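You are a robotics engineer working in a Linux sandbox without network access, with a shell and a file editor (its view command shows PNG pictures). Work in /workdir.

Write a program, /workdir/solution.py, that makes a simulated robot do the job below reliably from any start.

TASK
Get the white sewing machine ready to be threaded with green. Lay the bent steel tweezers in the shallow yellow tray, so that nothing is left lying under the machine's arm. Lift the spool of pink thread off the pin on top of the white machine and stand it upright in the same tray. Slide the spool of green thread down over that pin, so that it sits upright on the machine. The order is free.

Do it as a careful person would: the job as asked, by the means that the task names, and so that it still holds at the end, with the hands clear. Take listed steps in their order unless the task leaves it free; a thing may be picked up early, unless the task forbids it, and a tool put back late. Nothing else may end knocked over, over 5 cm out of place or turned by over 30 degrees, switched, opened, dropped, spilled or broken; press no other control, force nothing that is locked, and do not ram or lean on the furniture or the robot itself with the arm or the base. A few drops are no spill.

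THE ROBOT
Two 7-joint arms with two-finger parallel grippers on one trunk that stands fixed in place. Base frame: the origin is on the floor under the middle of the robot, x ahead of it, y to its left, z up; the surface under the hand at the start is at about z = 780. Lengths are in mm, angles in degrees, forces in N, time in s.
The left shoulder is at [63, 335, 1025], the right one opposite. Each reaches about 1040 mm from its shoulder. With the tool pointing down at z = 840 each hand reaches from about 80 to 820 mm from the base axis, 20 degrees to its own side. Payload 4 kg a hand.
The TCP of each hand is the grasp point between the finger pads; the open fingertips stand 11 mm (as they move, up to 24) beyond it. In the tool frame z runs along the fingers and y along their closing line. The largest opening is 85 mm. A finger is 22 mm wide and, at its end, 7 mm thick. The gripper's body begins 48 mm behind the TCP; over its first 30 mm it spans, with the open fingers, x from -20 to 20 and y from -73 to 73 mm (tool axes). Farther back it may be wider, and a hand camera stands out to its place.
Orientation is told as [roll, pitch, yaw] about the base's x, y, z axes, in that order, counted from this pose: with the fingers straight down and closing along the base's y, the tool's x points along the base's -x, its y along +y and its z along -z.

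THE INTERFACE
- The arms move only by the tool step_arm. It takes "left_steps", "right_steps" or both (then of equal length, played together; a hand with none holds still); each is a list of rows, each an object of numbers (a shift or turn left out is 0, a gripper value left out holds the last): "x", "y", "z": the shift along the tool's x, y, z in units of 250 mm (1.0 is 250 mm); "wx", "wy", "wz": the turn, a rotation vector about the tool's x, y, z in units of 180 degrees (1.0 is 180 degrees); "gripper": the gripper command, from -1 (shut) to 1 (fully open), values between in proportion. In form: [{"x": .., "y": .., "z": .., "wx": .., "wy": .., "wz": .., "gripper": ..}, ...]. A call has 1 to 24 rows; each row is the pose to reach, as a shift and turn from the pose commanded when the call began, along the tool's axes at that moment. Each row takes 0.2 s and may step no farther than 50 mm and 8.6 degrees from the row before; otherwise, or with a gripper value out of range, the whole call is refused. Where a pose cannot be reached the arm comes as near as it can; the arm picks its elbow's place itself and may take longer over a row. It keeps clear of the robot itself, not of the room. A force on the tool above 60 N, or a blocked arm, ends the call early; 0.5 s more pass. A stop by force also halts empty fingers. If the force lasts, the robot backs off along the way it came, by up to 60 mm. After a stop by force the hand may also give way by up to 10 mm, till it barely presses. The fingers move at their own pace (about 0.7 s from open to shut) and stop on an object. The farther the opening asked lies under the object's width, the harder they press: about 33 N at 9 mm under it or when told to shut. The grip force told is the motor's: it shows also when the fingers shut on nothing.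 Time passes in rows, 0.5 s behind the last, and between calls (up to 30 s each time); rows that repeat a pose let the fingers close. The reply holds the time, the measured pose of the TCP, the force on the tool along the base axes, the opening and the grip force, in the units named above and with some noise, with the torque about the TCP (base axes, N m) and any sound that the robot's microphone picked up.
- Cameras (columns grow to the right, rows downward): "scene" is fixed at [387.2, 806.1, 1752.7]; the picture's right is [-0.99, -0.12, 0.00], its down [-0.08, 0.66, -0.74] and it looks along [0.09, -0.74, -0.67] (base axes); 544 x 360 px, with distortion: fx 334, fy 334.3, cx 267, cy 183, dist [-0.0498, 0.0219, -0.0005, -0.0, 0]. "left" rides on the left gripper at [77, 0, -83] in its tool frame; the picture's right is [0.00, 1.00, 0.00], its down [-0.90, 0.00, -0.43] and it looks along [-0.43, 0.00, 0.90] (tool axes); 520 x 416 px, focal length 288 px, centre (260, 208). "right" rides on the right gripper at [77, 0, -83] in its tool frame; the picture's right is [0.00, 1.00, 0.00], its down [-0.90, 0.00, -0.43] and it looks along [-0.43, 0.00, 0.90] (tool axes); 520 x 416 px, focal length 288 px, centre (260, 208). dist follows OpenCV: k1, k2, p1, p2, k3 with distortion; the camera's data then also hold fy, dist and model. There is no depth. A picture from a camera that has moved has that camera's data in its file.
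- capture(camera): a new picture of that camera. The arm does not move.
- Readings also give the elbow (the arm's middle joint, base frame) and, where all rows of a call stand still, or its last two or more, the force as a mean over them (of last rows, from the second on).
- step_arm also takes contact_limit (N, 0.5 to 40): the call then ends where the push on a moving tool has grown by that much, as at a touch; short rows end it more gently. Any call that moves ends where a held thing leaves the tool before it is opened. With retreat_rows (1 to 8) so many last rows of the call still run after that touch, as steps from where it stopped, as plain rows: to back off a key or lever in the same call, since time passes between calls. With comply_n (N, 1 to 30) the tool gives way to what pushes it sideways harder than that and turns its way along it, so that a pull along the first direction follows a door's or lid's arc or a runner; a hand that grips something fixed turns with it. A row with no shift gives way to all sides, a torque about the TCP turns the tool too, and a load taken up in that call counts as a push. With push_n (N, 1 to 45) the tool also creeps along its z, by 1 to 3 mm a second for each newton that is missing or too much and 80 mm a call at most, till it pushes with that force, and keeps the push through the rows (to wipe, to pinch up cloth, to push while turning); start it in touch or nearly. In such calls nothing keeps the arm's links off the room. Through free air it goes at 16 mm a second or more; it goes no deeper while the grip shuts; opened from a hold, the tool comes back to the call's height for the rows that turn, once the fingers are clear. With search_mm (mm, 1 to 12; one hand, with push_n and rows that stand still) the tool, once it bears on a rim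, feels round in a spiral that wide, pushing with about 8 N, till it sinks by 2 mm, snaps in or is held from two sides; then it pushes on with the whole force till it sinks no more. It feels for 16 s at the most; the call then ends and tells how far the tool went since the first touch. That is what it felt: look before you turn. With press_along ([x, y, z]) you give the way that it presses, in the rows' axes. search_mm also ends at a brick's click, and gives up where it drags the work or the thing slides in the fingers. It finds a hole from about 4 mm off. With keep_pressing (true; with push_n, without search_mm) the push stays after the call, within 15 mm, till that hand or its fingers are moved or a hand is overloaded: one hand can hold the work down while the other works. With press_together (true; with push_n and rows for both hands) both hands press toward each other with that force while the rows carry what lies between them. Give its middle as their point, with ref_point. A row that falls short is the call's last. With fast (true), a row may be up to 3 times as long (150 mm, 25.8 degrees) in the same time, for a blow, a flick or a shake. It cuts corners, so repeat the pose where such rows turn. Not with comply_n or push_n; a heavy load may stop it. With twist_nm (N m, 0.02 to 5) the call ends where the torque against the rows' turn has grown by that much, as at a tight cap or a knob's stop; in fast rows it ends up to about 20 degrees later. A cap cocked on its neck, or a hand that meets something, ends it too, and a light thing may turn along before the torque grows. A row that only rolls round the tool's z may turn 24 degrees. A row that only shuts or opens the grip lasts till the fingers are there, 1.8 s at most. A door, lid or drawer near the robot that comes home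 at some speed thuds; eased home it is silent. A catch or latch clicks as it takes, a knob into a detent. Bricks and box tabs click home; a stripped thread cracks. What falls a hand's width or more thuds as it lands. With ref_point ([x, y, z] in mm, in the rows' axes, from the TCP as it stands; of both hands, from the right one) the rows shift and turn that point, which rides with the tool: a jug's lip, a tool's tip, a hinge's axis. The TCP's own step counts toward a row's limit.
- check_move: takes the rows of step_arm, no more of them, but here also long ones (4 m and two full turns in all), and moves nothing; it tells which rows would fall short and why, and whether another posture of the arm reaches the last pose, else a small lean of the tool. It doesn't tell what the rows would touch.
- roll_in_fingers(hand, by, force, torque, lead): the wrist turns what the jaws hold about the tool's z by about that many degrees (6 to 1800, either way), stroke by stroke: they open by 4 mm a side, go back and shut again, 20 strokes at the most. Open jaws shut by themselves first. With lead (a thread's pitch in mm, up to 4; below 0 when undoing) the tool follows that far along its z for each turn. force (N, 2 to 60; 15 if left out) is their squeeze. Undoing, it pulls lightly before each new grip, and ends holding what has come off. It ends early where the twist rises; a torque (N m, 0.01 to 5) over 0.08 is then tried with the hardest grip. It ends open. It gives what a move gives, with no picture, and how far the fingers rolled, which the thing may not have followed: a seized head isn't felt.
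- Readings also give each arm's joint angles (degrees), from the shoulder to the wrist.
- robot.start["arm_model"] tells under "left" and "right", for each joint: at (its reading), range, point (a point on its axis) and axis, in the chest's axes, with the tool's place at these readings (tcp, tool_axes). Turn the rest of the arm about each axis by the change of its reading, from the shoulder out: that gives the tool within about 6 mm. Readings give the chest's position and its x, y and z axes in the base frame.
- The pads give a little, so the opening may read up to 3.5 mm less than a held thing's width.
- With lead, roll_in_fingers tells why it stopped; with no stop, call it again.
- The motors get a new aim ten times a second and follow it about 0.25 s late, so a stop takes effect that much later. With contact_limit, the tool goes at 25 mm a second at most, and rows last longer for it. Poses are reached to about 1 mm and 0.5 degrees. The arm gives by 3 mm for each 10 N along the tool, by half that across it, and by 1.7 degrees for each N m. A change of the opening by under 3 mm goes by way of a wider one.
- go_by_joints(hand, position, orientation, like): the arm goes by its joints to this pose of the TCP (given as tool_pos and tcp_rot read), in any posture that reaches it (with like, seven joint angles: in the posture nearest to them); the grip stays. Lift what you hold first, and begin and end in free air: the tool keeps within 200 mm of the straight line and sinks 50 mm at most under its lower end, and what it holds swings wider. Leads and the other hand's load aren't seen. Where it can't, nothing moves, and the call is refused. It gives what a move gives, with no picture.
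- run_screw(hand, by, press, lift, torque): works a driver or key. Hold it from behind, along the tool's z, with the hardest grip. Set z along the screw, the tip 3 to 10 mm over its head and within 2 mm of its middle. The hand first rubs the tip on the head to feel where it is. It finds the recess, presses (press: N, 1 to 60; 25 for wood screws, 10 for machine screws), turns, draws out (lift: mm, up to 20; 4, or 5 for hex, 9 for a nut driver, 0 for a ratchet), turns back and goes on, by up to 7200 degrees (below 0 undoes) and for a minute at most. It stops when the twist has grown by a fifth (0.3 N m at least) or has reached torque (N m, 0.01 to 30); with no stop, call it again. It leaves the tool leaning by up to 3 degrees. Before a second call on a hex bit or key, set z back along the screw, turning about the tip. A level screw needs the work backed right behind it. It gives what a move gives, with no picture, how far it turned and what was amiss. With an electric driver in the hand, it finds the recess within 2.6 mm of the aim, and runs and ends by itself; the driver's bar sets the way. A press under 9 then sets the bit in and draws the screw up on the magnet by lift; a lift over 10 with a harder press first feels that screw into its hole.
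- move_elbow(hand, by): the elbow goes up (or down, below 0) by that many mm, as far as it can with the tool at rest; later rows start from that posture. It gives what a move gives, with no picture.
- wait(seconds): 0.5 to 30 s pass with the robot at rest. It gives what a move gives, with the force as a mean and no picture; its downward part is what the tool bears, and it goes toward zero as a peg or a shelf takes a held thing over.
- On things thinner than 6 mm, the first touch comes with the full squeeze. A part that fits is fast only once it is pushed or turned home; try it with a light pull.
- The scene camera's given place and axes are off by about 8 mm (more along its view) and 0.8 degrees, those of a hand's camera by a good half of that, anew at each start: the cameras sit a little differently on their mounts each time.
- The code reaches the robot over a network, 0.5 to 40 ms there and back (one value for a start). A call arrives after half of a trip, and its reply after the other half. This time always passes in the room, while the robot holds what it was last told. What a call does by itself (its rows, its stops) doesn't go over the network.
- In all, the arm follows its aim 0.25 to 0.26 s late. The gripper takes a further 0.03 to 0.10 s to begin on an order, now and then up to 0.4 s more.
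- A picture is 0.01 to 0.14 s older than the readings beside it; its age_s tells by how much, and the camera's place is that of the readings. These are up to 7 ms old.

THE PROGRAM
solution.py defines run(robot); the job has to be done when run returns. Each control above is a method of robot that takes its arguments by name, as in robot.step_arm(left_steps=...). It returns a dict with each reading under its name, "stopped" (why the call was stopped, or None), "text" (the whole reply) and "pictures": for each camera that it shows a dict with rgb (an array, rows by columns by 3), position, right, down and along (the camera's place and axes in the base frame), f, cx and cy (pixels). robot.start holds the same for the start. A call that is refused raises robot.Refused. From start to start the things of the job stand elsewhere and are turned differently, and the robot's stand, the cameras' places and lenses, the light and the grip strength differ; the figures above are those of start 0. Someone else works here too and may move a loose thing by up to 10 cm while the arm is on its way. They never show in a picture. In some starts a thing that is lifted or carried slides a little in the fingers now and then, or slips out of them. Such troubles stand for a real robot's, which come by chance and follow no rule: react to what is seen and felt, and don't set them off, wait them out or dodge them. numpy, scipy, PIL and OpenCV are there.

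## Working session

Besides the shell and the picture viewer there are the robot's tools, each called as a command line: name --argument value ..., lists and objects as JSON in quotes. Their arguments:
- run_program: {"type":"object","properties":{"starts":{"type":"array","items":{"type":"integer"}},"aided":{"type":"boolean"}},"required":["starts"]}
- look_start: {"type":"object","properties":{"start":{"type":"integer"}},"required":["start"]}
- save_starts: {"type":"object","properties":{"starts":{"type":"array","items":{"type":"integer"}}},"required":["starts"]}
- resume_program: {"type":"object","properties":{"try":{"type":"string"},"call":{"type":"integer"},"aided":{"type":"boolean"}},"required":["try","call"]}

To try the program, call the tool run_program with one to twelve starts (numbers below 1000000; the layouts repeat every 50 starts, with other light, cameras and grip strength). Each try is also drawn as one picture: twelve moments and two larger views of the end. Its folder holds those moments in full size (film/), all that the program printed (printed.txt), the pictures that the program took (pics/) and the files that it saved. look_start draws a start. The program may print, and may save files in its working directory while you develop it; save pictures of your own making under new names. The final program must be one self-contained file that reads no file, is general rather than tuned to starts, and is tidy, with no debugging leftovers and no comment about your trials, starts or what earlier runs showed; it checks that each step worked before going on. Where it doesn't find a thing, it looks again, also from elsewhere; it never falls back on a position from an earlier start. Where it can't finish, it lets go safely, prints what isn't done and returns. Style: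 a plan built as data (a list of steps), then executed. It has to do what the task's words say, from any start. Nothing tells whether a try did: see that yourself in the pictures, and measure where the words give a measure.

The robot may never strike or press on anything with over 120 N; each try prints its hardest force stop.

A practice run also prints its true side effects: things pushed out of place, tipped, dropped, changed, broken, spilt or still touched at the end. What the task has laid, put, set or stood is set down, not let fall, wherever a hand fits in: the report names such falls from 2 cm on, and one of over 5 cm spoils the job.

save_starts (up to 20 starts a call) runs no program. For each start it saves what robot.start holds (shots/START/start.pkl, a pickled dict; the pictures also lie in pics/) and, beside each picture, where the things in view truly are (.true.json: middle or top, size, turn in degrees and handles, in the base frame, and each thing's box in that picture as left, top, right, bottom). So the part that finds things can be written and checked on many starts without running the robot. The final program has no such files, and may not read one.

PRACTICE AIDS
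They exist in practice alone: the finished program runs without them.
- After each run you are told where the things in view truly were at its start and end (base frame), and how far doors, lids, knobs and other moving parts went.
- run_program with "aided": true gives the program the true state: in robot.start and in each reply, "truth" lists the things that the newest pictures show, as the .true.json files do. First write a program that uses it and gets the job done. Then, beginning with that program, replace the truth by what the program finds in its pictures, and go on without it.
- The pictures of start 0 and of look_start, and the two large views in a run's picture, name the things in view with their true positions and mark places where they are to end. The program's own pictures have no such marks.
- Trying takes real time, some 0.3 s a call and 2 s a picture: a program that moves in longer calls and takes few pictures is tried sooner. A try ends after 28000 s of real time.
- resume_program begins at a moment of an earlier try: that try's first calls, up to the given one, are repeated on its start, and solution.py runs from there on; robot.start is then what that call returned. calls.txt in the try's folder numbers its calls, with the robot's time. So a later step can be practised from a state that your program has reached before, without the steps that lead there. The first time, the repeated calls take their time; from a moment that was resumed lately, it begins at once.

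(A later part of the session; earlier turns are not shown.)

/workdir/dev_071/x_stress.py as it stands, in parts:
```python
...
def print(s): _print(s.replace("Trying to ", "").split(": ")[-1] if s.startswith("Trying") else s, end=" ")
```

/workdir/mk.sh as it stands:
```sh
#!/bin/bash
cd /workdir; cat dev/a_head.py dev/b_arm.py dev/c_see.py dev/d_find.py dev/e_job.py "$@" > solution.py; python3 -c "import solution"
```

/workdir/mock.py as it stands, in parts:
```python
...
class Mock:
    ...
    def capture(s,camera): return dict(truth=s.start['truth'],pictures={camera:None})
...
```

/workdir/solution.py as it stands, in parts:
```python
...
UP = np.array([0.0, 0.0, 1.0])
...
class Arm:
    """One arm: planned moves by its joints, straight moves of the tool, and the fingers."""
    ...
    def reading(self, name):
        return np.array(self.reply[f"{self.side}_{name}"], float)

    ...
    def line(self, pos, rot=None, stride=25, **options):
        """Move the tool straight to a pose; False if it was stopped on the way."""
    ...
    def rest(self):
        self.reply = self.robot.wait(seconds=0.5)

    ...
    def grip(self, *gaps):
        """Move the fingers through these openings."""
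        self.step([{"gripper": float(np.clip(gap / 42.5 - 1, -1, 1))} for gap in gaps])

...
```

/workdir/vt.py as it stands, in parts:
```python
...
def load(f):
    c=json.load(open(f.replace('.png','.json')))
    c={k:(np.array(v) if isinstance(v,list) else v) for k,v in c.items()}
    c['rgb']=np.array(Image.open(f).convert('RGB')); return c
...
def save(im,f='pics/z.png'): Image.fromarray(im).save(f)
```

run_program --starts '[42,43,44,45,46,47,48,49,604,611,622,633]'

```text
start 42: the program ran to its end; ended at 245 s after 120 calls; force stops 0; side effects: none; picture: runs/071_start42/film.png
truly, at the start (base frame, mm): bent tweezers middle [818.0, 25.0, 865.0], turned 62.0 degrees; empty parts tray top [520.0, 280.0, 782.0], turned -90.0 degrees; thread spool middle [852.0, -105.0, 1093.0], turned 96.0 degrees; thread spool middle [527.0, -127.0, 801.0], turned -97.0 degrees; front machine spool pin top [852.0, -105.0, 1071.0], turned -90.0 degrees
truly, at the end (base frame, mm): bent tweezers middle [523.0, 282.0, 787.0], turned 57.0 degrees; empty parts tray top [520.0, 280.0, 782.0], turned -90.0 degrees; thread spool middle [508.0, 316.0, 804.0], turned 153.0 degrees; thread spool middle [853.0, -104.0, 1093.0], turned -147.0 degrees; front machine spool pin top [852.0, -105.0, 1071.0], turned -90.0 degrees
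truly, parts that move: front machine stitch dial turns from 0 (shut) to 180 (open) degrees: 0 at the start, 0 to 0 on the way, 0 at the end; front machine bobbin winder slides from 0 (shut) to 10 (open) mm: 0 at the start, 0 to 0 on the way, 0 at the end; front machine stitch length dial turns from 0 (shut) to 120 (open) degrees: 40 at the start, 40 to 40 on the way, 40 at the end; front machine tension dial turns from 0 (shut) to 200 (open) degrees: 80 at the start, 80 to 80 on the way, 80 at the end; front machine handwheel turns from 0 (shut) to 360 (open) degrees: -0 at the start, -0 to -0 on the way, 0 at the end; front machine reverse lever slides from 0 (shut) to 13 (open) mm: -0 at the start, -0 to -0 on the way, -0 at the end; tweezers leg turns from 0 (shut) to 3 (open) degrees: -0 at the start, -0 to 3.1 on the way, -0 at the end; rear machine stitch dial turns from 0 (shut) to 180 (open) degrees: 0 at the start, 0 to 0 on the way, 0 at the end
The job is done.

start 43: the program ran to its end; ended at 253 s after 121 calls; force stops 0; side effects: none; picture: runs/071_start43/film.png
truly, at the start (base frame, mm): bent tweezers middle [818.0, -76.0, 865.0], turned 62.0 degrees; empty parts tray top [520.0, 180.0, 782.0], turned -90.0 degrees; thread spool middle [852.0, -205.0, 1093.0], turned 96.0 degrees; thread spool middle [556.0, 81.0, 801.0], turned 46.0 degrees; front machine spool pin top [852.0, -205.0, 1071.0], turned -90.0 degrees
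truly, at the end (base frame, mm): bent tweezers middle [523.0, 182.0, 787.0], turned 57.0 degrees; empty parts tray top [521.0, 180.0, 782.0], turned -90.0 degrees; thread spool middle [535.0, 148.0, 804.0], turned 109.0 degrees; thread spool middle [853.0, -205.0, 1093.0], turned -34.0 degrees; front machine spool pin top [852.0, -205.0, 1071.0], turned -90.0 degrees
truly, parts that move: front machine stitch dial turns from 0 (shut) to 180 (open) degrees: 0 at the start, 0 to 0 on the way, 0 at the end; front machine bobbin winder slides from 0 (shut) to 10 (open) mm: 0 at the start, 0 to 0 on the way, 0 at the end; front machine stitch length dial turns from 0 (shut) to 120 (open) degrees: 40 at the start, 40 to 40 on the way, 40 at the end; front machine tension dial turns from 0 (shut) to 200 (open) degrees: 80 at the start, 80 to 80 on the way, 80 at the end; front machine handwheel turns from 0 (shut) to 360 (open) degrees: -0 at the start, -0 to -0 on the way, 0 at the end; front machine reverse lever slides from 0 (shut) to 13 (open) mm: -0 at the start, -0 to -0 on the way, -0 at the end; tweezers leg turns from 0 (shut) to 3 (open) degrees: -0 at the start, -0 to 3.1 on the way, -0 at the end; front machine power switch turns from 0 (shut) to 24 (open) degrees: -0 at the start, -0 to -0 on the way, -0 at the end
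The job is done.

start 44: the program ran to its end; ended at 299 s after 142 calls; force stops 0; side effects: none; picture: runs/071_start44/film.png
truly, at the start (base frame, mm): bent tweezers middle [718.0, -76.0, 865.0], turned 62.0 degrees; empty parts tray top [420.0, 180.0, 782.0], turned -90.0 degrees; thread spool middle [752.0, -205.0, 1093.0], turned 96.0 degrees; thread spool middle [431.0, -124.0, 801.0], turned 27.0 degrees; front machine spool pin top [752.0, -205.0, 1071.0], turned -90.0 degrees; front machine stitch dial middle [646.0, -208.0, 1010.0], turned to 0.0 degrees (shut 0.0, open 180.0); front machine bobbin winder middle [706.0, -178.0, 1076.0], slid to 0.0 (shut 0.0, open 10.0); front machine tension dial middle [708.0, -62.0, 1073.0], turned to 80.0 degrees (shut 0.0, open 200.0); front machine take-up lever middle [691.0, -19.0, 1047.0], slid to 0.0 (shut 0.0, open 46.0); front machine stitch length dial middle [646.0, -208.0, 944.0], turned to 40.0 degrees (shut 0.0, open 120.0)
truly, at the end (base frame, mm): bent tweezers middle [417.0, 179.0, 783.0], turned 57.0 degrees; empty parts tray top [420.0, 180.0, 782.0], turned -90.0 degrees; thread spool middle [407.0, 217.0, 804.0], turned -178.0 degrees; thread spool middle [753.0, -205.0, 1093.0], turned -53.0 degrees; front machine spool pin top [752.0, -205.0, 1071.0], turned -90.0 degrees; front machine bobbin winder middle [706.0, -178.0, 1076.0], slid to 0.0 (shut 0.0, open 10.0); front machine stitch dial middle [646.0, -208.0, 1010.0], turned to 0.0 degrees (shut 0.0, open 180.0); front machine tension dial middle [708.0, -62.0, 1073.0], turned to 80.0 degrees (shut 0.0, open 200.0); front machine stitch length dial middle [646.0, -208.0, 944.0], turned to 40.0 degrees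 (shut 0.0, open 120.0)
truly, parts that move: front machine stitch dial turns from 0 (shut) to 180 (open) degrees: 0 at the start, 0 to 0 on the way, 0 at the end; front machine bobbin winder slides from 0 (shut) to 10 (open) mm: 0 at the start, 0 to 0 on the way, 0 at the end; front machine tension dial turns from 0 (shut) to 200 (open) degrees: 80 at the start, 80 to 80 on the way, 80 at the end; front machine take-up lever slides from 0 (shut) to 46 (open) mm: 0 at the start, 0 to 0 on the way, 0 at the end; front machine stitch length dial turns from 0 (shut) to 120 (open) degrees: 40 at the start, 40 to 40 on the way, 40 at the end; front machine handwheel turns from 0 (shut) to 360 (open) degrees: -0 at the start, -0 to -0 on the way, -0 at the end; front machine reverse lever slides from 0 (shut) to 13 (open) mm: -0 at the start, -0 to -0 on the way, -0 at the end; tweezers leg turns from 0 (shut) to 3 (open) degrees: -0 at the start, -0 to 3.1 on the way, -0 at the end
Trying to lay the tweezers in the tray: the fingers lost the tweezers.
The job is done.

start 45: the program ran to its end; ended at 317 s after 147 calls; force stops 0; side effects: none; picture: runs/071_start45/film.png
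truly, at the start (base frame, mm): bent tweezers middle [718.0, -175.0, 865.0], turned 62.0 degrees; empty parts tray top [420.0, 80.0, 782.0], turned -90.0 degrees; thread spool middle [752.0, -305.0, 1093.0], turned 96.0 degrees; thread spool middle [415.0, -250.0, 801.0], turned 136.0 degrees; front machine spool pin top [752.0, -305.0, 1071.0], turned -90.0 degrees; denim swatch middle [573.0, 306.0, 781.0]; cotton swatch middle [583.0, 447.0, 780.0]; empty parts tray middle [420.0, 80.0, 789.0], turned -90.0 degrees; calico swatch middle [574.0, 167.0, 780.0]; front machine stitch dial middle [646.0, -308.0, 1010.0], turned to 0.0 degrees (shut 0.0, open 180.0)
truly, at the end (base frame, mm): bent tweezers middle [421.0, 79.0, 783.0], turned 125.0 degrees; empty parts tray top [418.0, 79.0, 782.0], turned -90.0 degrees; thread spool middle [432.0, 113.0, 804.0], turned -170.0 degrees; thread spool middle [753.0, -305.0, 1093.0], turned 95.0 degrees; front machine spool pin top [752.0, -305.0, 1071.0], turned -90.0 degrees; front machine tension dial middle [708.0, -162.0, 1073.0], turned to 80.0 degrees (shut 0.0, open 200.0); front machine bobbin winder middle [706.0, -278.0, 1076.0], slid to 0.0 (shut 0.0, open 10.0); front machine stitch dial middle [646.0, -308.0, 1010.0], turned to 0.0 degrees (shut 0.0, open 180.0)
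truly, parts that move: front machine stitch dial turns from 0 (shut) to 180 (open) degrees: 0 at the start, 0 to 0 on the way, 0 at the end; front machine tension dial turns from 0 (shut) to 200 (open) degrees: 80 at the start, 80 to 80 on the way, 80 at the end; front machine bobbin winder slides from 0 (shut) to 10 (open) mm: 0 at the start, 0 to 0 on the way, 0 at the end; front machine stitch length dial turns from 0 (shut) to 120 (open) degrees: 40 at the start, 40 to 40 on the way, 40 at the end; front machine reverse lever slides from 0 (shut) to 13 (open) mm: -0 at the start, -0 to -0 on the way, -0 at the end; tweezers leg turns from 0 (shut) to 3 (open) degrees: -0 at the start, -0 to 3.1 on the way, -0 at the end; front machine handwheel turns from 0 (shut) to 360 (open) degrees: -0 at the start, -0 to -0 on the way, -0 at the end; front machine bobbin cover slides from 0 (shut) to 32 (open) mm: 0 at the start, 0 to 0 on the way, 0 at the end
Trying to lay the tweezers in the tray: the fingers lost the tweezers.
The job is done.

start 46: the program ran to its end; ended at 263 s after 124 calls; force stops 0; side effects: none; picture: runs/071_start46/film.png
truly, at the start (base frame, mm): bent tweezers middle [718.0, -76.0, 865.0], turned 62.0 degrees; empty parts tray top [420.0, 180.0, 782.0], turned -90.0 degrees; thread spool middle [752.0, -205.0, 1093.0], turned 96.0 degrees; thread spool middle [294.0, -162.0, 801.0], turned 139.0 degrees; front machine spool pin top [752.0, -205.0, 1071.0], turned -90.0 degrees; front machine stitch dial middle [646.0, -208.0, 1010.0], turned to 0.0 degrees (shut 0.0, open 180.0); front machine bobbin winder middle [706.0, -178.0, 1076.0], slid to 0.0 (shut 0.0, open 10.0); front machine tension dial middle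 [708.0, -62.0, 1073.0], turned to 80.0 degrees (shut 0.0, open 200.0); front machine stitch length dial middle [646.0, -208.0, 944.0], turned to 40.0 degrees (shut 0.0, open 120.0)
truly, at the end (base frame, mm): bent tweezers middle [422.0, 182.0, 787.0], turned 57.0 degrees; empty parts tray top [420.0, 180.0, 782.0], turned -90.0 degrees; thread spool middle [408.0, 215.0, 804.0], turned -179.0 degrees; thread spool middle [753.0, -205.0, 1093.0], turned 57.0 degrees; front machine spool pin top [752.0, -205.0, 1071.0], turned -90.0 degrees; front machine bobbin winder middle [706.0, -178.0, 1076.0], slid to 0.0 (shut 0.0, open 10.0); front machine stitch dial middle [646.0, -208.0, 1010.0], turned to 0.0 degrees (shut 0.0, open 180.0); front machine tension dial middle [708.0, -62.0, 1073.0], turned to 80.0 degrees (shut 0.0, open 200.0); front machine stitch length dial middle [646.0, -208.0, 944.0], turned to 40.0 degrees (shut 0.0, open 120.0)
truly, parts that move: front machine stitch dial turns from 0 (shut) to 180 (open) degrees: 0 at the start, 0 to 0 on the way, 0 at the end; front machine bobbin winder slides from 0 (shut) to 10 (open) mm: 0 at the start, 0 to 0 on the way, 0 at the end; front machine tension dial turns from 0 (shut) to 200 (open) degrees: 80 at the start, 80 to 80 on the way, 80 at the end; front machine stitch length dial turns from 0 (shut) to 120 (open) degrees: 40 at the start, 40 to 40 on the way, 40 at the end; front machine handwheel turns from 0 (shut) to 360 (open) degrees: -0 at the start, -0 to -0 on the way, 0 at the end; front machine reverse lever slides from 0 (shut) to 13 (open) mm: -0 at the start, -0 to -0 on the way, -0 at the end; tweezers leg turns from 0 (shut) to 3 (open) degrees: -0 at the start, -0 to 3.1 on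 the way, -0 at the end; front machine presser foot slides from 0 (shut) to 9 (open) mm: -0 at the start, -0 to -0 on the way, -0 at the end
The job is done.

start 47: the program ran to its end; ended at 310 s after 146 calls; force stops 0; side effects: none; picture: runs/071_start47/film.png
truly, at the start (base frame, mm): bent tweezers middle [868.0, -26.0, 865.0], turned 62.0 degrees; empty parts tray top [570.0, 230.0, 782.0], turned -90.0 degrees; thread spool middle [902.0, -155.0, 1093.0], turned 96.0 degrees; thread spool middle [543.0, -208.0, 801.0], turned -94.0 degrees; front machine spool pin top [902.0, -155.0, 1071.0], turned -90.0 degrees
truly, at the end (base frame, mm): bent tweezers middle [574.0, 234.0, 787.0], turned 57.0 degrees; empty parts tray top [571.0, 230.0, 782.0], turned -90.0 degrees; thread spool middle [584.0, 197.0, 804.0], turned 120.0 degrees; thread spool middle [901.0, -155.0, 1093.0], turned -155.0 degrees; front machine spool pin top [902.0, -155.0, 1071.0], turned -90.0 degrees
truly, parts that move: front machine stitch dial turns from 0 (shut) to 180 (open) degrees: 0 at the start, 0 to 0 on the way, 0 at the end; front machine bobbin winder slides from 0 (shut) to 10 (open) mm: 0 at the start, 0 to 0 on the way, 0 at the end; front machine stitch length dial turns from 0 (shut) to 120 (open) degrees: 40 at the start, 40 to 40 on the way, 40 at the end; front machine tension dial turns from 0 (shut) to 200 (open) degrees: 80 at the start, 80 to 80 on the way, 80 at the end; front machine handwheel turns from 0 (shut) to 360 (open) degrees: -0 at the start, -0 to -0 on the way, -0 at the end; front machine reverse lever slides from 0 (shut) to 13 (open) mm: -0 at the start, -0 to -0 on the way, -0 at the end; tweezers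 leg turns from 0 (shut) to 3 (open) degrees: -0 at the start, -0 to 3.1 on the way, -0 at the end; front machine presser foot slides from 0 (shut) to 9 (open) mm: -0 at the start, -0 to -0 on the way, -0 at the end
The job is done.

start 48: the program ran to its end; ended at 257 s after 129 calls; force stops 0; side effects: none; picture: runs/071_start48/film.png
truly, at the start (base frame, mm): bent tweezers middle [768.0, -126.0, 865.0], turned 62.0 degrees; empty parts tray top [470.0, 130.0, 782.0], turned -90.0 degrees; thread spool middle [802.0, -255.0, 1093.0], turned 96.0 degrees; thread spool middle [370.0, -221.0, 801.0], turned 9.0 degrees; front machine spool pin top [802.0, -255.0, 1071.0], turned -90.0 degrees
truly, at the end (base frame, mm): empty parts tray top [470.0, 130.0, 782.0], turned -90.0 degrees; thread spool middle [486.0, 96.0, 804.0], turned 76.0 degrees; thread spool middle [803.0, -255.0, 1093.0], turned -39.0 degrees; front machine spool pin top [802.0, -255.0, 1071.0], turned -90.0 degrees; front machine tension dial middle [758.0, -112.0, 1073.0], turned to 80.0 degrees (shut 0.0, open 200.0); front machine stitch dial middle [696.0, -258.0, 1010.0], turned to 0.0 degrees (shut 0.0, open 180.0); front machine bobbin winder middle [756.0, -228.0, 1076.0], slid to 0.0 (shut 0.0, open 10.0)
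truly, parts that move: front machine tension dial turns from 0 (shut) to 200 (open) degrees: 80 at the start, 80 to 80 on the way, 80 at the end; front machine stitch dial turns from 0 (shut) to 180 (open) degrees: 0 at the start, 0 to 0 on the way, 0 at the end; front machine bobbin winder slides from 0 (shut) to 10 (open) mm: 0 at the start, 0 to 0 on the way, 0 at the end; front machine stitch length dial turns from 0 (shut) to 120 (open) degrees: 40 at the start, 40 to 40 on the way, 40 at the end; front machine reverse lever slides from 0 (shut) to 13 (open) mm: -0 at the start, -0 to -0 on the way, -0 at the end; front machine handwheel turns from 0 (shut) to 360 (open) degrees: -0 at the start, -0 to -0 on the way, -0 at the end; tweezers leg turns from 0 (shut) to 3 (open) degrees: -0 at the start, -0 to 3.1 on the way, -0 at the end; front machine presser foot slides from 0 (shut) to 9 (open) mm: -0 at the start, -0 to -0 on the way, -0 at the end
The job is done.

start 49: the program ran to its end; ended at 257 s after 123 calls; force stops 0; side effects: none; picture: runs/071_start49/film.png
truly, at the start (base frame, mm): bent tweezers middle [818.0, -76.0, 865.0], turned 62.0 degrees; empty parts tray top [520.0, 180.0, 782.0], turned -90.0 degrees; thread spool middle [852.0, -205.0, 1093.0], turned 96.0 degrees; thread spool middle [511.0, -153.0, 801.0], turned -129.0 degrees; front machine spool pin top [852.0, -205.0, 1071.0], turned -90.0 degrees
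truly, at the end (base frame, mm): bent tweezers middle [524.0, 182.0, 787.0], turned 57.0 degrees; empty parts tray top [520.0, 180.0, 782.0], turned -90.0 degrees; thread spool middle [537.0, 147.0, 804.0], turned 111.0 degrees; thread spool middle [853.0, -205.0, 1093.0], turned 171.0 degrees; front machine spool pin top [852.0, -205.0, 1071.0], turned -90.0 degrees
truly, parts that move: front machine stitch dial turns from 0 (shut) to 180 (open) degrees: 0 at the start, 0 to 0 on the way, 0 at the end; front machine bobbin winder slides from 0 (shut) to 10 (open) mm: 0 at the start, 0 to 0 on the way, 0 at the end; front machine stitch length dial turns from 0 (shut) to 120 (open) degrees: 40 at the start, 40 to 40 on the way, 40 at the end; front machine tension dial turns from 0 (shut) to 200 (open) degrees: 80 at the start, 80 to 80 on the way, 80 at the end; front machine handwheel turns from 0 (shut) to 360 (open) degrees: -0 at the start, -0 to -0 on the way, 0 at the end; front machine reverse lever slides from 0 (shut) to 13 (open) mm: -0 at the start, -0 to -0 on the way, -0 at the end; tweezers leg turns from 0 (shut) to 3 (open) degrees: -0 at the start, -0 to 3.1 on the way, -0 at the end; rear machine stitch dial turns from 0 (shut) to 180 (open) degrees: 0 at the start, 0 to 0 on the way, 0 at the end
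The job is done.

start 604: the program ran to its end; ended at 413 s after 189 calls; force stops 0; side effects: none; picture: runs/071_start604/film.png
truly, at the start (base frame, mm): bent tweezers middle [718.0, 25.0, 865.0], turned 62.0 degrees; empty parts tray top [420.0, 280.0, 782.0], turned -90.0 degrees; thread spool middle [752.0, -105.0, 1093.0], turned 96.0 degrees; thread spool middle [416.0, 146.0, 801.0], turned -130.0 degrees; front machine spool pin top [752.0, -105.0, 1071.0], turned -90.0 degrees; front machine stitch dial middle [646.0, -108.0, 1010.0], turned to 0.0 degrees (shut 0.0, open 180.0); sewing pedal middle [571.0, -330.0, 810.0], turned to -0.0 degrees (shut 0.0, open 10.0); front machine handwheel middle [716.0, -177.0, 1000.0], turned to -0.0 degrees (shut 0.0, open 360.0); foot control middle [580.0, -330.0, 791.0], turned -90.0 degrees; front machine stitch length dial middle [646.0, -108.0, 944.0], turned to 40.0 degrees (shut 0.0, open 120.0); iron heat dial middle [555.0, -650.0, 865.0], turned to 0.0 degrees (shut 0.0, open 270.0)
truly, at the end (base frame, mm): bent tweezers middle [423.0, 283.0, 787.0], turned 57.0 degrees; empty parts tray top [420.0, 280.0, 782.0], turned -90.0 degrees; thread spool middle [753.0, -104.0, 1093.0], turned 168.0 degrees; front machine spool pin top [752.0, -105.0, 1071.0], turned -90.0 degrees; front machine stitch dial middle [646.0, -108.0, 1010.0], turned to 0.0 degrees (shut 0.0, open 180.0); front machine bobbin winder middle [706.0, -78.0, 1076.0], slid to 0.0 (shut 0.0, open 10.0); front machine tension dial middle [708.0, 38.0, 1073.0], turned to 80.0 degrees (shut 0.0, open 200.0); front machine stitch length dial middle [646.0, -108.0, 944.0], turned to 40.0 degrees (shut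 0.0, open 120.0); front machine handwheel middle [716.0, -177.0, 1000.0], turned to 0.0 degrees (shut 0.0, open 360.0)
truly, parts that move: front machine stitch dial turns from 0 (shut) to 180 (open) degrees: 0 at the start, 0 to 0 on the way, 0 at the end; sewing pedal turns from 0 (shut) to 10 (open) degrees: -0 at the start, -0 to -0 on the way, -0 at the end; front machine handwheel turns from 0 (shut) to 360 (open) degrees: -0 at the start, -0 to -0 on the way, 0 at the end; front machine stitch length dial turns from 0 (shut) to 120 (open) degrees: 40 at the start, 40 to 40 on the way, 40 at the end; iron heat dial turns from 0 (shut) to 270 (open) degrees: 0 at the start, 0 to 0 on the way, 0 at the end; front machine tension dial turns from 0 (shut) to 200 (open) degrees: 80 at the start, 80 to 80 on the way, 80 at the end; front machine bobbin winder slides from 0 (shut) to 10 (open) mm: 0 at the start, 0 to 0 on the way, 0 at the end; front machine reverse lever slides from 0 (shut) to 13 (open) mm: -0 at the start, -0 to -0 on the way, -0 at the end
Trying to stand the pink spool in the tray: the fingers lost the pink spool.
Trying to stand the pink spool in the tray: the fingers lost the pink spool.
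Trying to stand the pink spool in the tray: the pink spool has to be laid down and taken anew.
The job is done.

start 611: the program ran to its end; ended at 371 s after 178 calls; force stops 0; side effects: none; picture: runs/071_start611/film.png
truly, at the start (base frame, mm): bent tweezers middle [868.0, -25.0, 865.0], turned 62.0 degrees; empty parts tray top [570.0, 230.0, 782.0], turned -90.0 degrees; thread spool middle [902.0, -155.0, 1093.0], turned 96.0 degrees; thread spool middle [588.0, -179.0, 801.0], turned -135.0 degrees; front machine spool pin top [902.0, -155.0, 1071.0], turned -90.0 degrees
truly, at the end (base frame, mm): bent tweezers middle [570.0, 226.0, 783.0], turned 59.0 degrees; empty parts tray top [570.0, 230.0, 782.0], turned -90.0 degrees; thread spool middle [560.0, 265.0, 804.0], turned 90.0 degrees; thread spool middle [903.0, -155.0, 1093.0], turned 177.0 degrees; front machine spool pin top [902.0, -155.0, 1071.0], turned -90.0 degrees
truly, parts that move: front machine stitch dial turns from 0 (shut) to 180 (open) degrees: 0 at the start, 0 to 0 on the way, 0 at the end; front machine bobbin winder slides from 0 (shut) to 10 (open) mm: 0 at the start, 0 to 0 on the way, 0 at the end; front machine stitch length dial turns from 0 (shut) to 120 (open) degrees: 40 at the start, 40 to 40 on the way, 40 at the end; front machine tension dial turns from 0 (shut) to 200 (open) degrees: 80 at the start, 80 to 80 on the way, 80 at the end; front machine handwheel turns from 0 (shut) to 360 (open) degrees: -0 at the start, -0 to -0 on the way, -0 at the end; front machine reverse lever slides from 0 (shut) to 13 (open) mm: -0 at the start, -0 to -0 on the way, -0 at the end; tweezers leg turns from 0 (shut) to 3 (open) degrees: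 -0 at the start, -0 to 3.1 on the way, -0 at the end; front machine power switch turns from 0 (shut) to 24 (open) degrees: -0 at the start, -0 to -0 on the way, -0 at the end
Trying to lay the tweezers in the tray: the fingers lost the tweezers.
Trying to stand the pink spool in the tray: the fingers lost the pink spool.
Trying to stand the pink spool in the tray: the pink spool has to be laid down and taken anew.
The job is done.

start 622: the program ran to its end; ended at 284 s after 133 calls; force stops 0; side effects: none; picture: runs/071_start622/film.png
truly, at the start (base frame, mm): bent tweezers middle [668.0, -126.0, 865.0], turned 62.0 degrees; empty parts tray top [370.0, 130.0, 782.0], turned -90.0 degrees; thread spool middle [702.0, -255.0, 1093.0], turned 96.0 degrees; thread spool middle [236.0, 136.0, 801.0], turned 78.0 degrees; front machine spool pin top [702.0, -255.0, 1071.0], turned -90.0 degrees; front machine tension dial middle [658.0, -112.0, 1073.0], turned to 80.0 degrees (shut 0.0, open 200.0); front machine bobbin winder middle [656.0, -228.0, 1076.0], slid to 0.0 (shut 0.0, open 10.0); front machine stitch dial middle [596.0, -258.0, 1010.0], turned to 0.0 degrees (shut 0.0, open 180.0); front machine take-up lever middle [641.0, -69.0, 1047.0], slid to 0.0 (shut 0.0, open 46.0); front machine stitch length dial middle [596.0, -258.0, 944.0], turned to 40.0 degrees (shut 0.0, open 120.0)
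truly, at the end (base frame, mm): bent tweezers middle [367.0, 136.0, 787.0], turned 122.0 degrees; empty parts tray top [370.0, 130.0, 782.0], turned -90.0 degrees; thread spool middle [385.0, 158.0, 804.0], turned -149.0 degrees; thread spool middle [703.0, -255.0, 1093.0], turned 8.0 degrees; front machine spool pin top [702.0, -255.0, 1071.0], turned -90.0 degrees; front machine tension dial middle [658.0, -112.0, 1073.0], turned to 80.0 degrees (shut 0.0, open 200.0); front machine bobbin winder middle [656.0, -228.0, 1076.0], slid to 0.0 (shut 0.0, open 10.0); front machine stitch dial middle [596.0, -258.0, 1010.0], turned to 0.0 degrees (shut 0.0, open 180.0); front machine stitch length dial middle [596.0, -258.0, 944.0], turned to 40.0 degrees (shut 0.0, open 120.0); front machine handwheel middle [666.0, -328.0, 1000.0], turned to -0.0 degrees (shut 0.0, open 360.0)
truly, parts that move: front machine tension dial turns from 0 (shut) to 200 (open) degrees: 80 at the start, 80 to 80 on the way, 80 at the end; front machine bobbin winder slides from 0 (shut) to 10 (open) mm: 0 at the start, 0 to 0 on the way, 0 at the end; front machine stitch dial turns from 0 (shut) to 180 (open) degrees: 0 at the start, 0 to 0 on the way, 0 at the end; front machine take-up lever slides from 0 (shut) to 46 (open) mm: 0 at the start, 0 to 0 on the way, 0 at the end; front machine stitch length dial turns from 0 (shut) to 120 (open) degrees: 40 at the start, 40 to 40 on the way, 40 at the end; front machine handwheel turns from 0 (shut) to 360 (open) degrees: -0 at the start, -0 to -0 on the way, -0 at the end; front machine reverse lever slides from 0 (shut) to 13 (open) mm: -0 at the start, -0 to -0 on the way, -0 at the end; tweezers leg turns from 0 (shut) to 3 (open) degrees: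 -0 at the start, -0 to 3.1 on the way, -0 at the end
The job is done.

start 633: the program ran to its end; ended at 1067 s after 542 calls; force stops 0; side effects: spool pink tipped; spool pink was dropped, not set down; picture: runs/071_start633/film.png
truly, at the start (base frame, mm): bent tweezers middle [718.0, -26.0, 865.0], turned 62.0 degrees; empty parts tray top [420.0, 230.0, 782.0], turned -90.0 degrees; thread spool middle [752.0, -155.0, 1093.0], turned 96.0 degrees; thread spool middle [466.0, -114.0, 801.0], turned -155.0 degrees; front machine spool pin top [752.0, -155.0, 1071.0], turned -90.0 degrees; front machine stitch dial middle [646.0, -158.0, 1010.0], turned to 0.0 degrees (shut 0.0, open 180.0); front machine bobbin winder middle [706.0, -128.0, 1076.0], slid to 0.0 (shut 0.0, open 10.0); front machine tension dial middle [708.0, -12.0, 1073.0], turned to 80.0 degrees (shut 0.0, open 200.0); front machine stitch length dial middle [646.0, -158.0, 944.0], turned to 40.0 degrees (shut 0.0, open 120.0)
truly, at the end (base frame, mm): bent tweezers middle [424.0, 232.0, 787.0], turned 57.0 degrees; empty parts tray top [420.0, 230.0, 782.0], turned -90.0 degrees; thread spool middle [753.0, -155.0, 1093.0], turned 170.0 degrees; front machine spool pin top [752.0, -155.0, 1071.0], turned -90.0 degrees; front machine stitch dial middle [646.0, -158.0, 1010.0], turned to 0.0 degrees (shut 0.0, open 180.0); front machine bobbin winder middle [706.0, -128.0, 1076.0], slid to 0.0 (shut 0.0, open 10.0); front machine tension dial middle [708.0, -12.0, 1073.0], turned to 80.0 degrees (shut 0.0, open 200.0); front machine stitch length dial middle [646.0, -158.0, 944.0], turned to 40.0 degrees (shut 0.0, open 120.0)
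truly, parts that move: front machine stitch dial turns from 0 (shut) to 180 (open) degrees: 0 at the start, 0 to 0 on the way, 0 at the end; front machine bobbin winder slides from 0 (shut) to 10 (open) mm: 0 at the start, 0 to 0 on the way, 0 at the end; front machine tension dial turns from 0 (shut) to 200 (open) degrees: 80 at the start, 80 to 80 on the way, 80 at the end; front machine stitch length dial turns from 0 (shut) to 120 (open) degrees: 40 at the start, 40 to 40 on the way, 40 at the end; front machine handwheel turns from 0 (shut) to 360 (open) degrees: -0 at the start, -0 to -0 on the way, -0 at the end; front machine reverse lever slides from 0 (shut) to 13 (open) mm: -0 at the start, -0 to -0 on the way, -0 at the end; tweezers leg turns from 0 (shut) to 3 (open) degrees: -0 at the start, -0 to 3.1 on the way, -0 at the end; front machine presser foot slides from 0 (shut) to 9 (open) mm: -0 at the start, -0 to -0 on the way, -0 at the end
Trying to stand the pink spool in the tray: the fingers lost the pink spool.
Trying to stand the pink spool in the tray: the pink spool is stuck.
Cannot stand the pink spool in the tray: there is no sight of the pink spool.
Cannot stand the pink spool in the tray: there is no sight of the pink spool.
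Cannot stand the pink spool in the tray: there is no sight of the pink spool.
Not done: stand the pink spool in the tray.
```

```bash
cd /workdir; cp cand_071.py final_071.py
python3 - <<'P'
import glob,json,numpy as np
from PIL import Image,ImageDraw
def pics(r): return sorted(glob.glob(f'runs/071_start{r}/pics/*_right.png'))
def proj(f,p):
    j=json.load(open(f[:-4]+'.json')); d=np.array(p)-j['position']; z=d@j['along']; return np.array([260+288*(d@j['right'])/z,208+288*(d@j['down'])/z]),z
o=Image.new('RGB',(1040,416))
for k,(r,t) in enumerate(((48,(470,130,790)),(604,(420,280,790)))):
    for f in pics(r)[::-1]:
        try: px,z=proj(f,t)
        except Exception as e: print(f,e); continue
        if 100<z<320 and abs(px[0]-260)<120 and abs(px[1]-190)<100: o.paste(Image.open(f),(520*k,0)); print(r,f,len(pics(r))-pics(r).index(f)); break
o.save('pics/z.png')
P=pics(633); print(len(P))
for i,f in enumerate(P[:24]):
    j=json.load(open(f[:-4]+'.json')); print(i,f[-13:-10],np.round(j['position']),np.round(j['along'],2))
P
sed -n 50,100p runs/071_start633/calls.txt | tr '\n' ';'
```

```text
48 runs/071_start48/pics/148_right.png 2
604 runs/071_start604/pics/219_right.png 2
134
0 000 [ 283. -110. 1353.] [ 0.43  0.   -0.9 ]
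1 005 [ 337. -150. 1402.] [ 0.68 -0.   -0.74]
2 009 [ 470. -111. 1234.] [ 0.63  0.13 -0.77]
3 013 [ 307. -312. 1119.] [ 0.14  0.5  -0.86]
4 018 [380.  82. 987.] [ 0.13  0.5  -0.86]
5 022 [ 547.  -50. 1029.] [ 0.59  0.16 -0.79]
6 026 [ 568.  -26. 1034.] [ 0.64  0.   -0.77]
7 040 [ 352.  124. 1021.] [ 0.27  0.42 -0.87]
8 055 [ 415.  209. 1045.] [-0.01 -0.03 -1.  ]
9 060 [ 586. -156. 1261.] [ 0.62  0.   -0.79]
10 064 [ 648. -138. 1276.] [ 0.56 -0.1  -0.82]
11 071 [ 715. -150. 1210.] [ 0.56 -0.1  -0.82]
12 075 [ 714. -150. 1271.] [ 0.56 -0.1  -0.82]
13 083 [ 633. -295.  990.] [ 0.26  0.45 -0.86]
14 087 [ 372. -321. 1119.] [ 0.    0.52 -0.85]
15 090 [ 372.  -70. 1120.] [-0.    0.52 -0.86]
16 094 [ 464. -161. 1120.] [ 0.13  0.5  -0.86]
17 097 [ 464. -331. 1120.] [ 0.13  0.5  -0.86]
18 101 [ 303. -531. 1120.] [ 0.14  0.5  -0.86]
19 106 [ 484.   38. 1119.] [ 0.13  0.5  -0.86]
20 109 [ 565.   17. 1119.] [ 0.36  0.36 -0.86]
21 114 [ 433. -612. 1119.] [ 0.14  0.5  -0.86]
22 120 [ 537.   -7. 1029.] [ 0.62  0.   -0.79]
23 126 [ 582. -156. 1251.] [ 0.61  0.   -0.79]
50 113.6 s capture;51 115.0 s step_arm;52 116.1 s step_arm;53 120.5 s step_arm;54 123.0 s step_arm;55 124.0 s wait;56 124.0 s capture;57 127.2 s step_arm;58 128.2 s wait;59 128.2 s capture;60 129.2 s step_arm;61 132.0 s step_arm;62 135.7 s go_by_joints;63 139.0 s go_by_joints;64 140.5 s step_arm;65 141.5 s wait;66 141.6 s capture;67 145.3 s go_by_joints;68 146.4 s wait;69 146.4 s capture;70 150.4 s go_by_joints;71 151.4 s wait;72 151.4 s capture;73 153.3 s go_by_joints;74 154.3 s wait;75 154.4 s capture;76 157.3 s go_by_joints;77 158.3 s wait;78 158.3 s capture;79 161.7 s go_by_joints;80 162.7 s wait;81 162.7 s capture;82 167.5 s go_by_joints;83 170.2 s go_by_joints;84 171.2 s wait;85 171.2 s capture;86 174.3 s go_by_joints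;87 175.3 s wait;88 175.3 s capture;89 180.3 s go_by_joints;90 184.6 s go_by_joints;91 185.6 s wait;92 185.6 s capture;93 193.5 s go_by_joints;94 197.3 s go_by_joints;95 201.6 s go_by_joints;96 202.6 s wait;97 202.6 s capture;98 205.2 s go_by_joints;99 207.1 s go_by_joints;100 209.0 s go_by_joints;
```

View /workdir/pics/z.png

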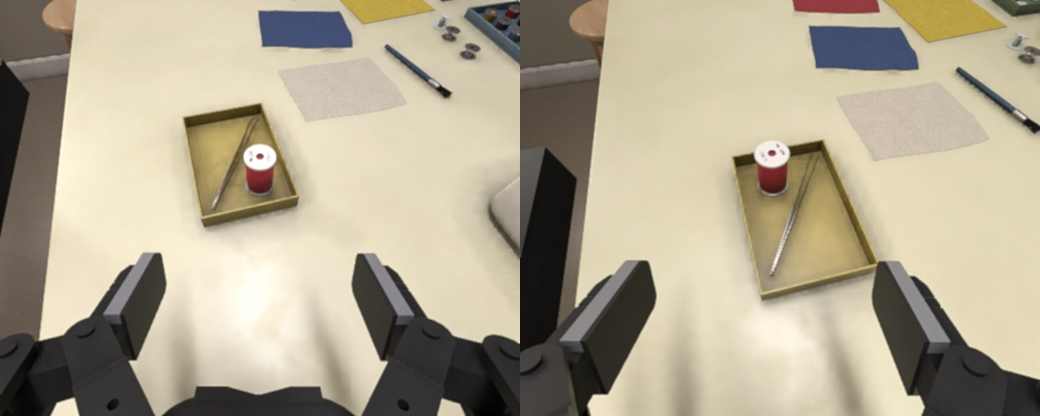

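```bash
cd /workdir; python3 - <<'P'
import glob,json,numpy as np
from PIL import Image,ImageDraw
P=sorted(glob.glob('runs/071_start633/pics/*_right.png'))
for i,f in list(enumerate(P))[22:32]:
    j=json.load(open(f[:-4]+'.json')); print(i,f[-13:-10],np.round(j['position']),np.round(j['along'],2))
o=Image.new('RGB',(1560,832))
for k,i in enumerate((22,23,24,25,26,27)):
    im=Image.open(P[i]).convert('RGB'); ImageDraw.Draw(im).text((4,4),str(i),fill=(255,255,0)); o.paste(im,(520*(k%3),416*(k//3)))
o.save('pics/z.png')
P
sed -n 97,130p runs/071_start633/calls.txt | tr '\n' ';'
```

```text
22 120 [ 537.   -7. 1029.] [ 0.62  0.   -0.79]
23 126 [ 582. -156. 1251.] [ 0.61  0.   -0.79]
24 131 [ 691. -137. 1307.] [ 0.28  0.19 -0.94]
25 146 [ 589.  -87. 1251.] [ 0.62  0.   -0.79]
26 151 [ 372. -320. 1118.] [ 0.    0.52 -0.86]
27 154 [ 372.  -70. 1119.] [ 0.    0.52 -0.86]
28 157 [ 464. -161. 1118.] [ 0.13  0.5  -0.86]
29 160 [ 463. -331. 1119.] [ 0.14  0.5  -0.86]
30 164 [ 303. -532. 1119.] [ 0.14  0.5  -0.85]
31 168 [ 484.   38. 1119.] [ 0.13  0.5  -0.86]
97 202.6 s capture;98 205.2 s go_by_joints;99 207.1 s go_by_joints;100 209.0 s go_by_joints;101 210.0 s wait;102 210.0 s capture;103 217.6 s go_by_joints;104 220.3 s go_by_joints;105 221.4 s wait;106 221.4 s capture;107 226.2 s step_arm;108 227.1 s step_arm;109 232.4 s step_arm;110 236.6 s step_arm;111 237.8 s step_arm;112 238.8 s step_arm;113 239.7 s step_arm;114 241.8 s step_arm;115 245.1 s go_by_joints;116 248.0 s go_by_joints;117 249.1 s step_arm;118 250.1 s wait;119 250.1 s capture;120 256.2 s go_by_joints;121 260.2 s go_by_joints;122 261.2 s wait;123 261.2 s capture;124 265.2 s go_by_joints;125 266.2 s wait;126 266.2 s capture;127 268.2 s go_by_joints;128 269.2 s wait;129 269.2 s capture;130 271.9 s go_by_joints;
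```

View /workdir/pics/z.png

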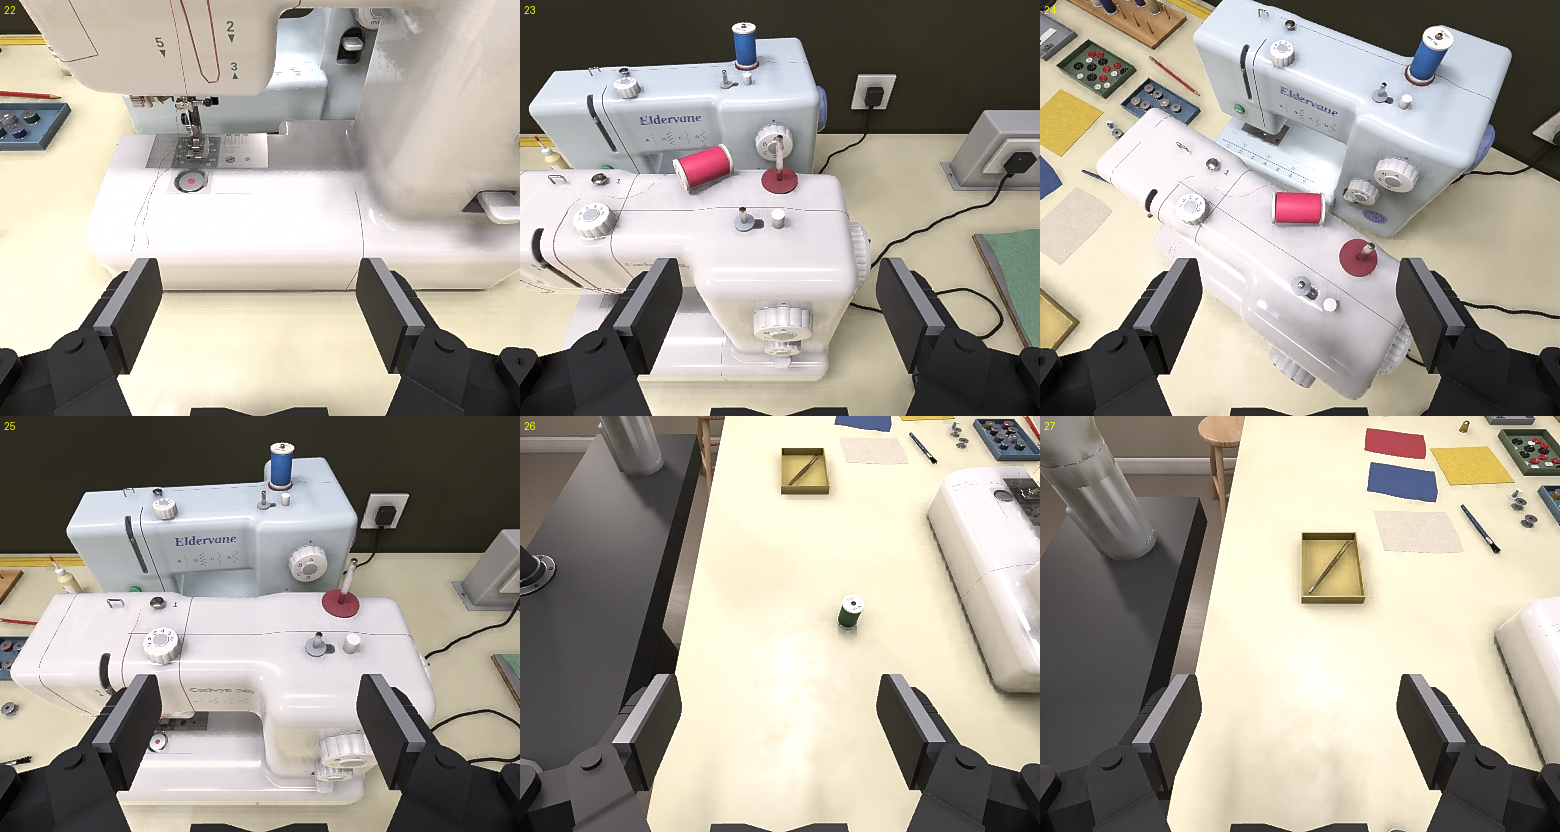

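```bash
cd /workdir; cat > dev/x_probe.py <<'P'


def run(robot):
    np.set_printoptions(precision=1, suppress=True)
    arm = Arm(robot, "right", lambda: [])
    def show(tag): print(tag, arm.reply["clock"], arm.reply.get("stopped"), arm.reading("tool_pos"), arm.reading("tcp_rot"), arm.reading("ft_force"), arm.reading("wrist_torque"), arm.gap, arm.reading("gripper_force"))
    show("before shut"); arm.rest(); show("rest"); robot.capture(camera="right")
    arm.grip(*np.arange(18.4, arm.gap - 4, 3.1)[::-1], 0); show("shut"); robot.capture(camera="right")
    p = arm.pos + 60 * UP
    for k in range(3):
        ok = arm.line(p, stride=6, contact_limit=15); show("lift"); arm.rest(); show("rest"); robot.capture(camera="right")
        if ok: break
P
./mk.sh dev/x_probe.py
```

```text
(no output)
```

resume_program --try "071_start633" --call 109 --aided true

```text
start 633: the program ran to its end; ended at 244 s after 10 calls; force stops 0; side effects: spool pink tipped; spool pink is still touched; picture: runs/072_start633/film.png
truly, at the start (base frame, mm): bent tweezers middle [718.0, -26.0, 865.0], turned 62.0 degrees; empty parts tray top [420.0, 230.0, 782.0], turned -90.0 degrees; thread spool middle [752.0, -155.0, 1093.0], turned 96.0 degrees; thread spool middle [466.0, -114.0, 801.0], turned -155.0 degrees; front machine spool pin top [752.0, -155.0, 1071.0], turned -90.0 degrees; front machine stitch dial middle [646.0, -158.0, 1010.0], turned to 0.0 degrees (shut 0.0, open 180.0); front machine bobbin winder middle [706.0, -128.0, 1076.0], slid to 0.0 (shut 0.0, open 10.0); front machine tension dial middle [708.0, -12.0, 1073.0], turned to 80.0 degrees (shut 0.0, open 200.0); front machine stitch length dial middle [646.0, -158.0, 944.0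], turned to 40.0 degrees (shut 0.0, open 120.0)
truly, at the end (base frame, mm): bent tweezers middle [424.0, 232.0, 787.0], turned 57.0 degrees; empty parts tray top [420.0, 230.0, 782.0], turned -90.0 degrees; thread spool middle [764.0, -90.0, 1132.0], turned -118.0 degrees; thread spool middle [466.0, -114.0, 801.0], turned -155.0 degrees; front machine spool pin top [752.0, -155.0, 1071.0], turned -90.0 degrees; thread from the spool middle [766.0, -47.0, 1088.0]; front machine bobbin winder middle [706.0, -128.0, 1076.0], slid to 0.0 (shut 0.0, open 10.0); front machine tension dial middle [708.0, -12.0, 1073.0], turned to 80.0 degrees (shut 0.0, open 200.0); rear machine bobbin winder middle [910.0, -91.0, 1073.0], slid to 0.0 (shut 0.0, open 10.0); front machine stitch dial middle [646.0, -158.0, 1010.0], turned to 0.0 degrees (shut 0.0, open 180.0); rear machine stitch dial middle [873.0, -149.0, 1008.0], turned to 0.0 degrees (shut 0.0, open 180.0); rear machine tension dial middle [900.0, 25.0, 1073.0], turned to 80.0 degrees (shut 0.0, open 200.0); thread spool middle [958.0, -113.0, 1093.0], turned 65.0 degrees; rear machine take-up lever middle [884.0, 66.0, 1045.0], slid to 0.0 (shut 0.0, open 46.0); front machine stitch length dial middle [646.0, -158.0, 944.0], turned to 40.0 degrees (shut 0.0, open 120.0); sewing machine middle [707.0, -52.0, 949.0], turned -90.0 degrees
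truly, parts that move: front machine stitch dial turns from 0 (shut) to 180 (open) degrees: 0 at the start, 0 to 0 on the way, 0 at the end; front machine bobbin winder slides from 0 (shut) to 10 (open) mm: 0 at the start, 0 to 0 on the way, 0 at the end; front machine tension dial turns from 0 (shut) to 200 (open) degrees: 80 at the start, 80 to 80 on the way, 80 at the end; front machine stitch length dial turns from 0 (shut) to 120 (open) degrees: 40 at the start, 40 to 40 on the way, 40 at the end; front machine handwheel turns from 0 (shut) to 360 (open) degrees: -0 at the start, -0 to -0 on the way, -0 at the end; front machine reverse lever slides from 0 (shut) to 13 (open) mm: -0 at the start, -0 to -0 on the way, -0 at the end; tweezers leg turns from 0 (shut) to 3 (open) degrees: -0 at the start, -0 to 3.1 on the way, -0 at the end; front machine presser foot slides from 0 (shut) to 9 (open) mm: -0 at the start, -0 to -0 on the way, -0 at the end
before shut 232.4 None [ 752.9  -95.9 1096. ] [  -0.1   45.1 -146.8] [ 3.5 -2.3 -0.8] [0.1 0.  0.2] 63.3 1.3
rest 233.5 None [ 752.7  -95.9 1095.9] [  -0.1   44.9 -146.7] [ 2.8 -2.4  0.1] [0.  0.1 0.2] 63.3 1.3
shut 237.6 None [ 756.6 -103.8 1097.9] [   0.3   45.  -146.5] [ 3.7 -9.3  0.3] [0.1 0.1 0.4] 45.7 24.1
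lift 238.9 stopped in row 4 (right hand): the force on the tool changed by as much as was asked; the commanded pose now lies on the row's line, as far along as the tool got [ 756.2 -100.  1103.8] [  -0.4   44.8 -146.5] [2.8 2.  3.9] [-0.2  0.1  0.1] 45.3 23.3
rest 239.9 None [ 756.2 -100.1 1103.7] [  -0.4   44.8 -146.5] [3.  2.1 3.6] [-0.2  0.1  0.1] 45.3 23.4
lift 242.5 None [ 752.5  -99.4 1152.7] [  -0.8   44.8 -147.2] [ 0.7 -0.3 -0.7] [-0.  0.  0.] 45.3 22.7
rest 243.5 None [ 752.5  -99.5 1152. ] [  -0.9   44.8 -147.2] [-0.5  0.7 -0.3] [ 0. -0. -0.] 45.3 23.9
```

```bash
cd /workdir; cp final_071.py solution.py
```

```text
(no output)
```

```bash
cd /workdir; python3 - <<'P'
import glob,json,numpy as np
from PIL import Image,ImageDraw
P=sorted(glob.glob('runs/072_start633/pics/*_right.png')); print(P[-5:])
o=Image.new('RGB',(1040,832))
for k,f in enumerate(P[-4:]):
    im=Image.open(f).convert('RGB'); o.paste(im,(520*(k%2),416*(k//2)))
o.save('pics/z.png')
P
```

```text
['runs/072_start633/pics/138_right.png', 'runs/072_start633/pics/140_right.png', 'runs/072_start633/pics/143_right.png', 'runs/072_start633/pics/146_right.png']
```

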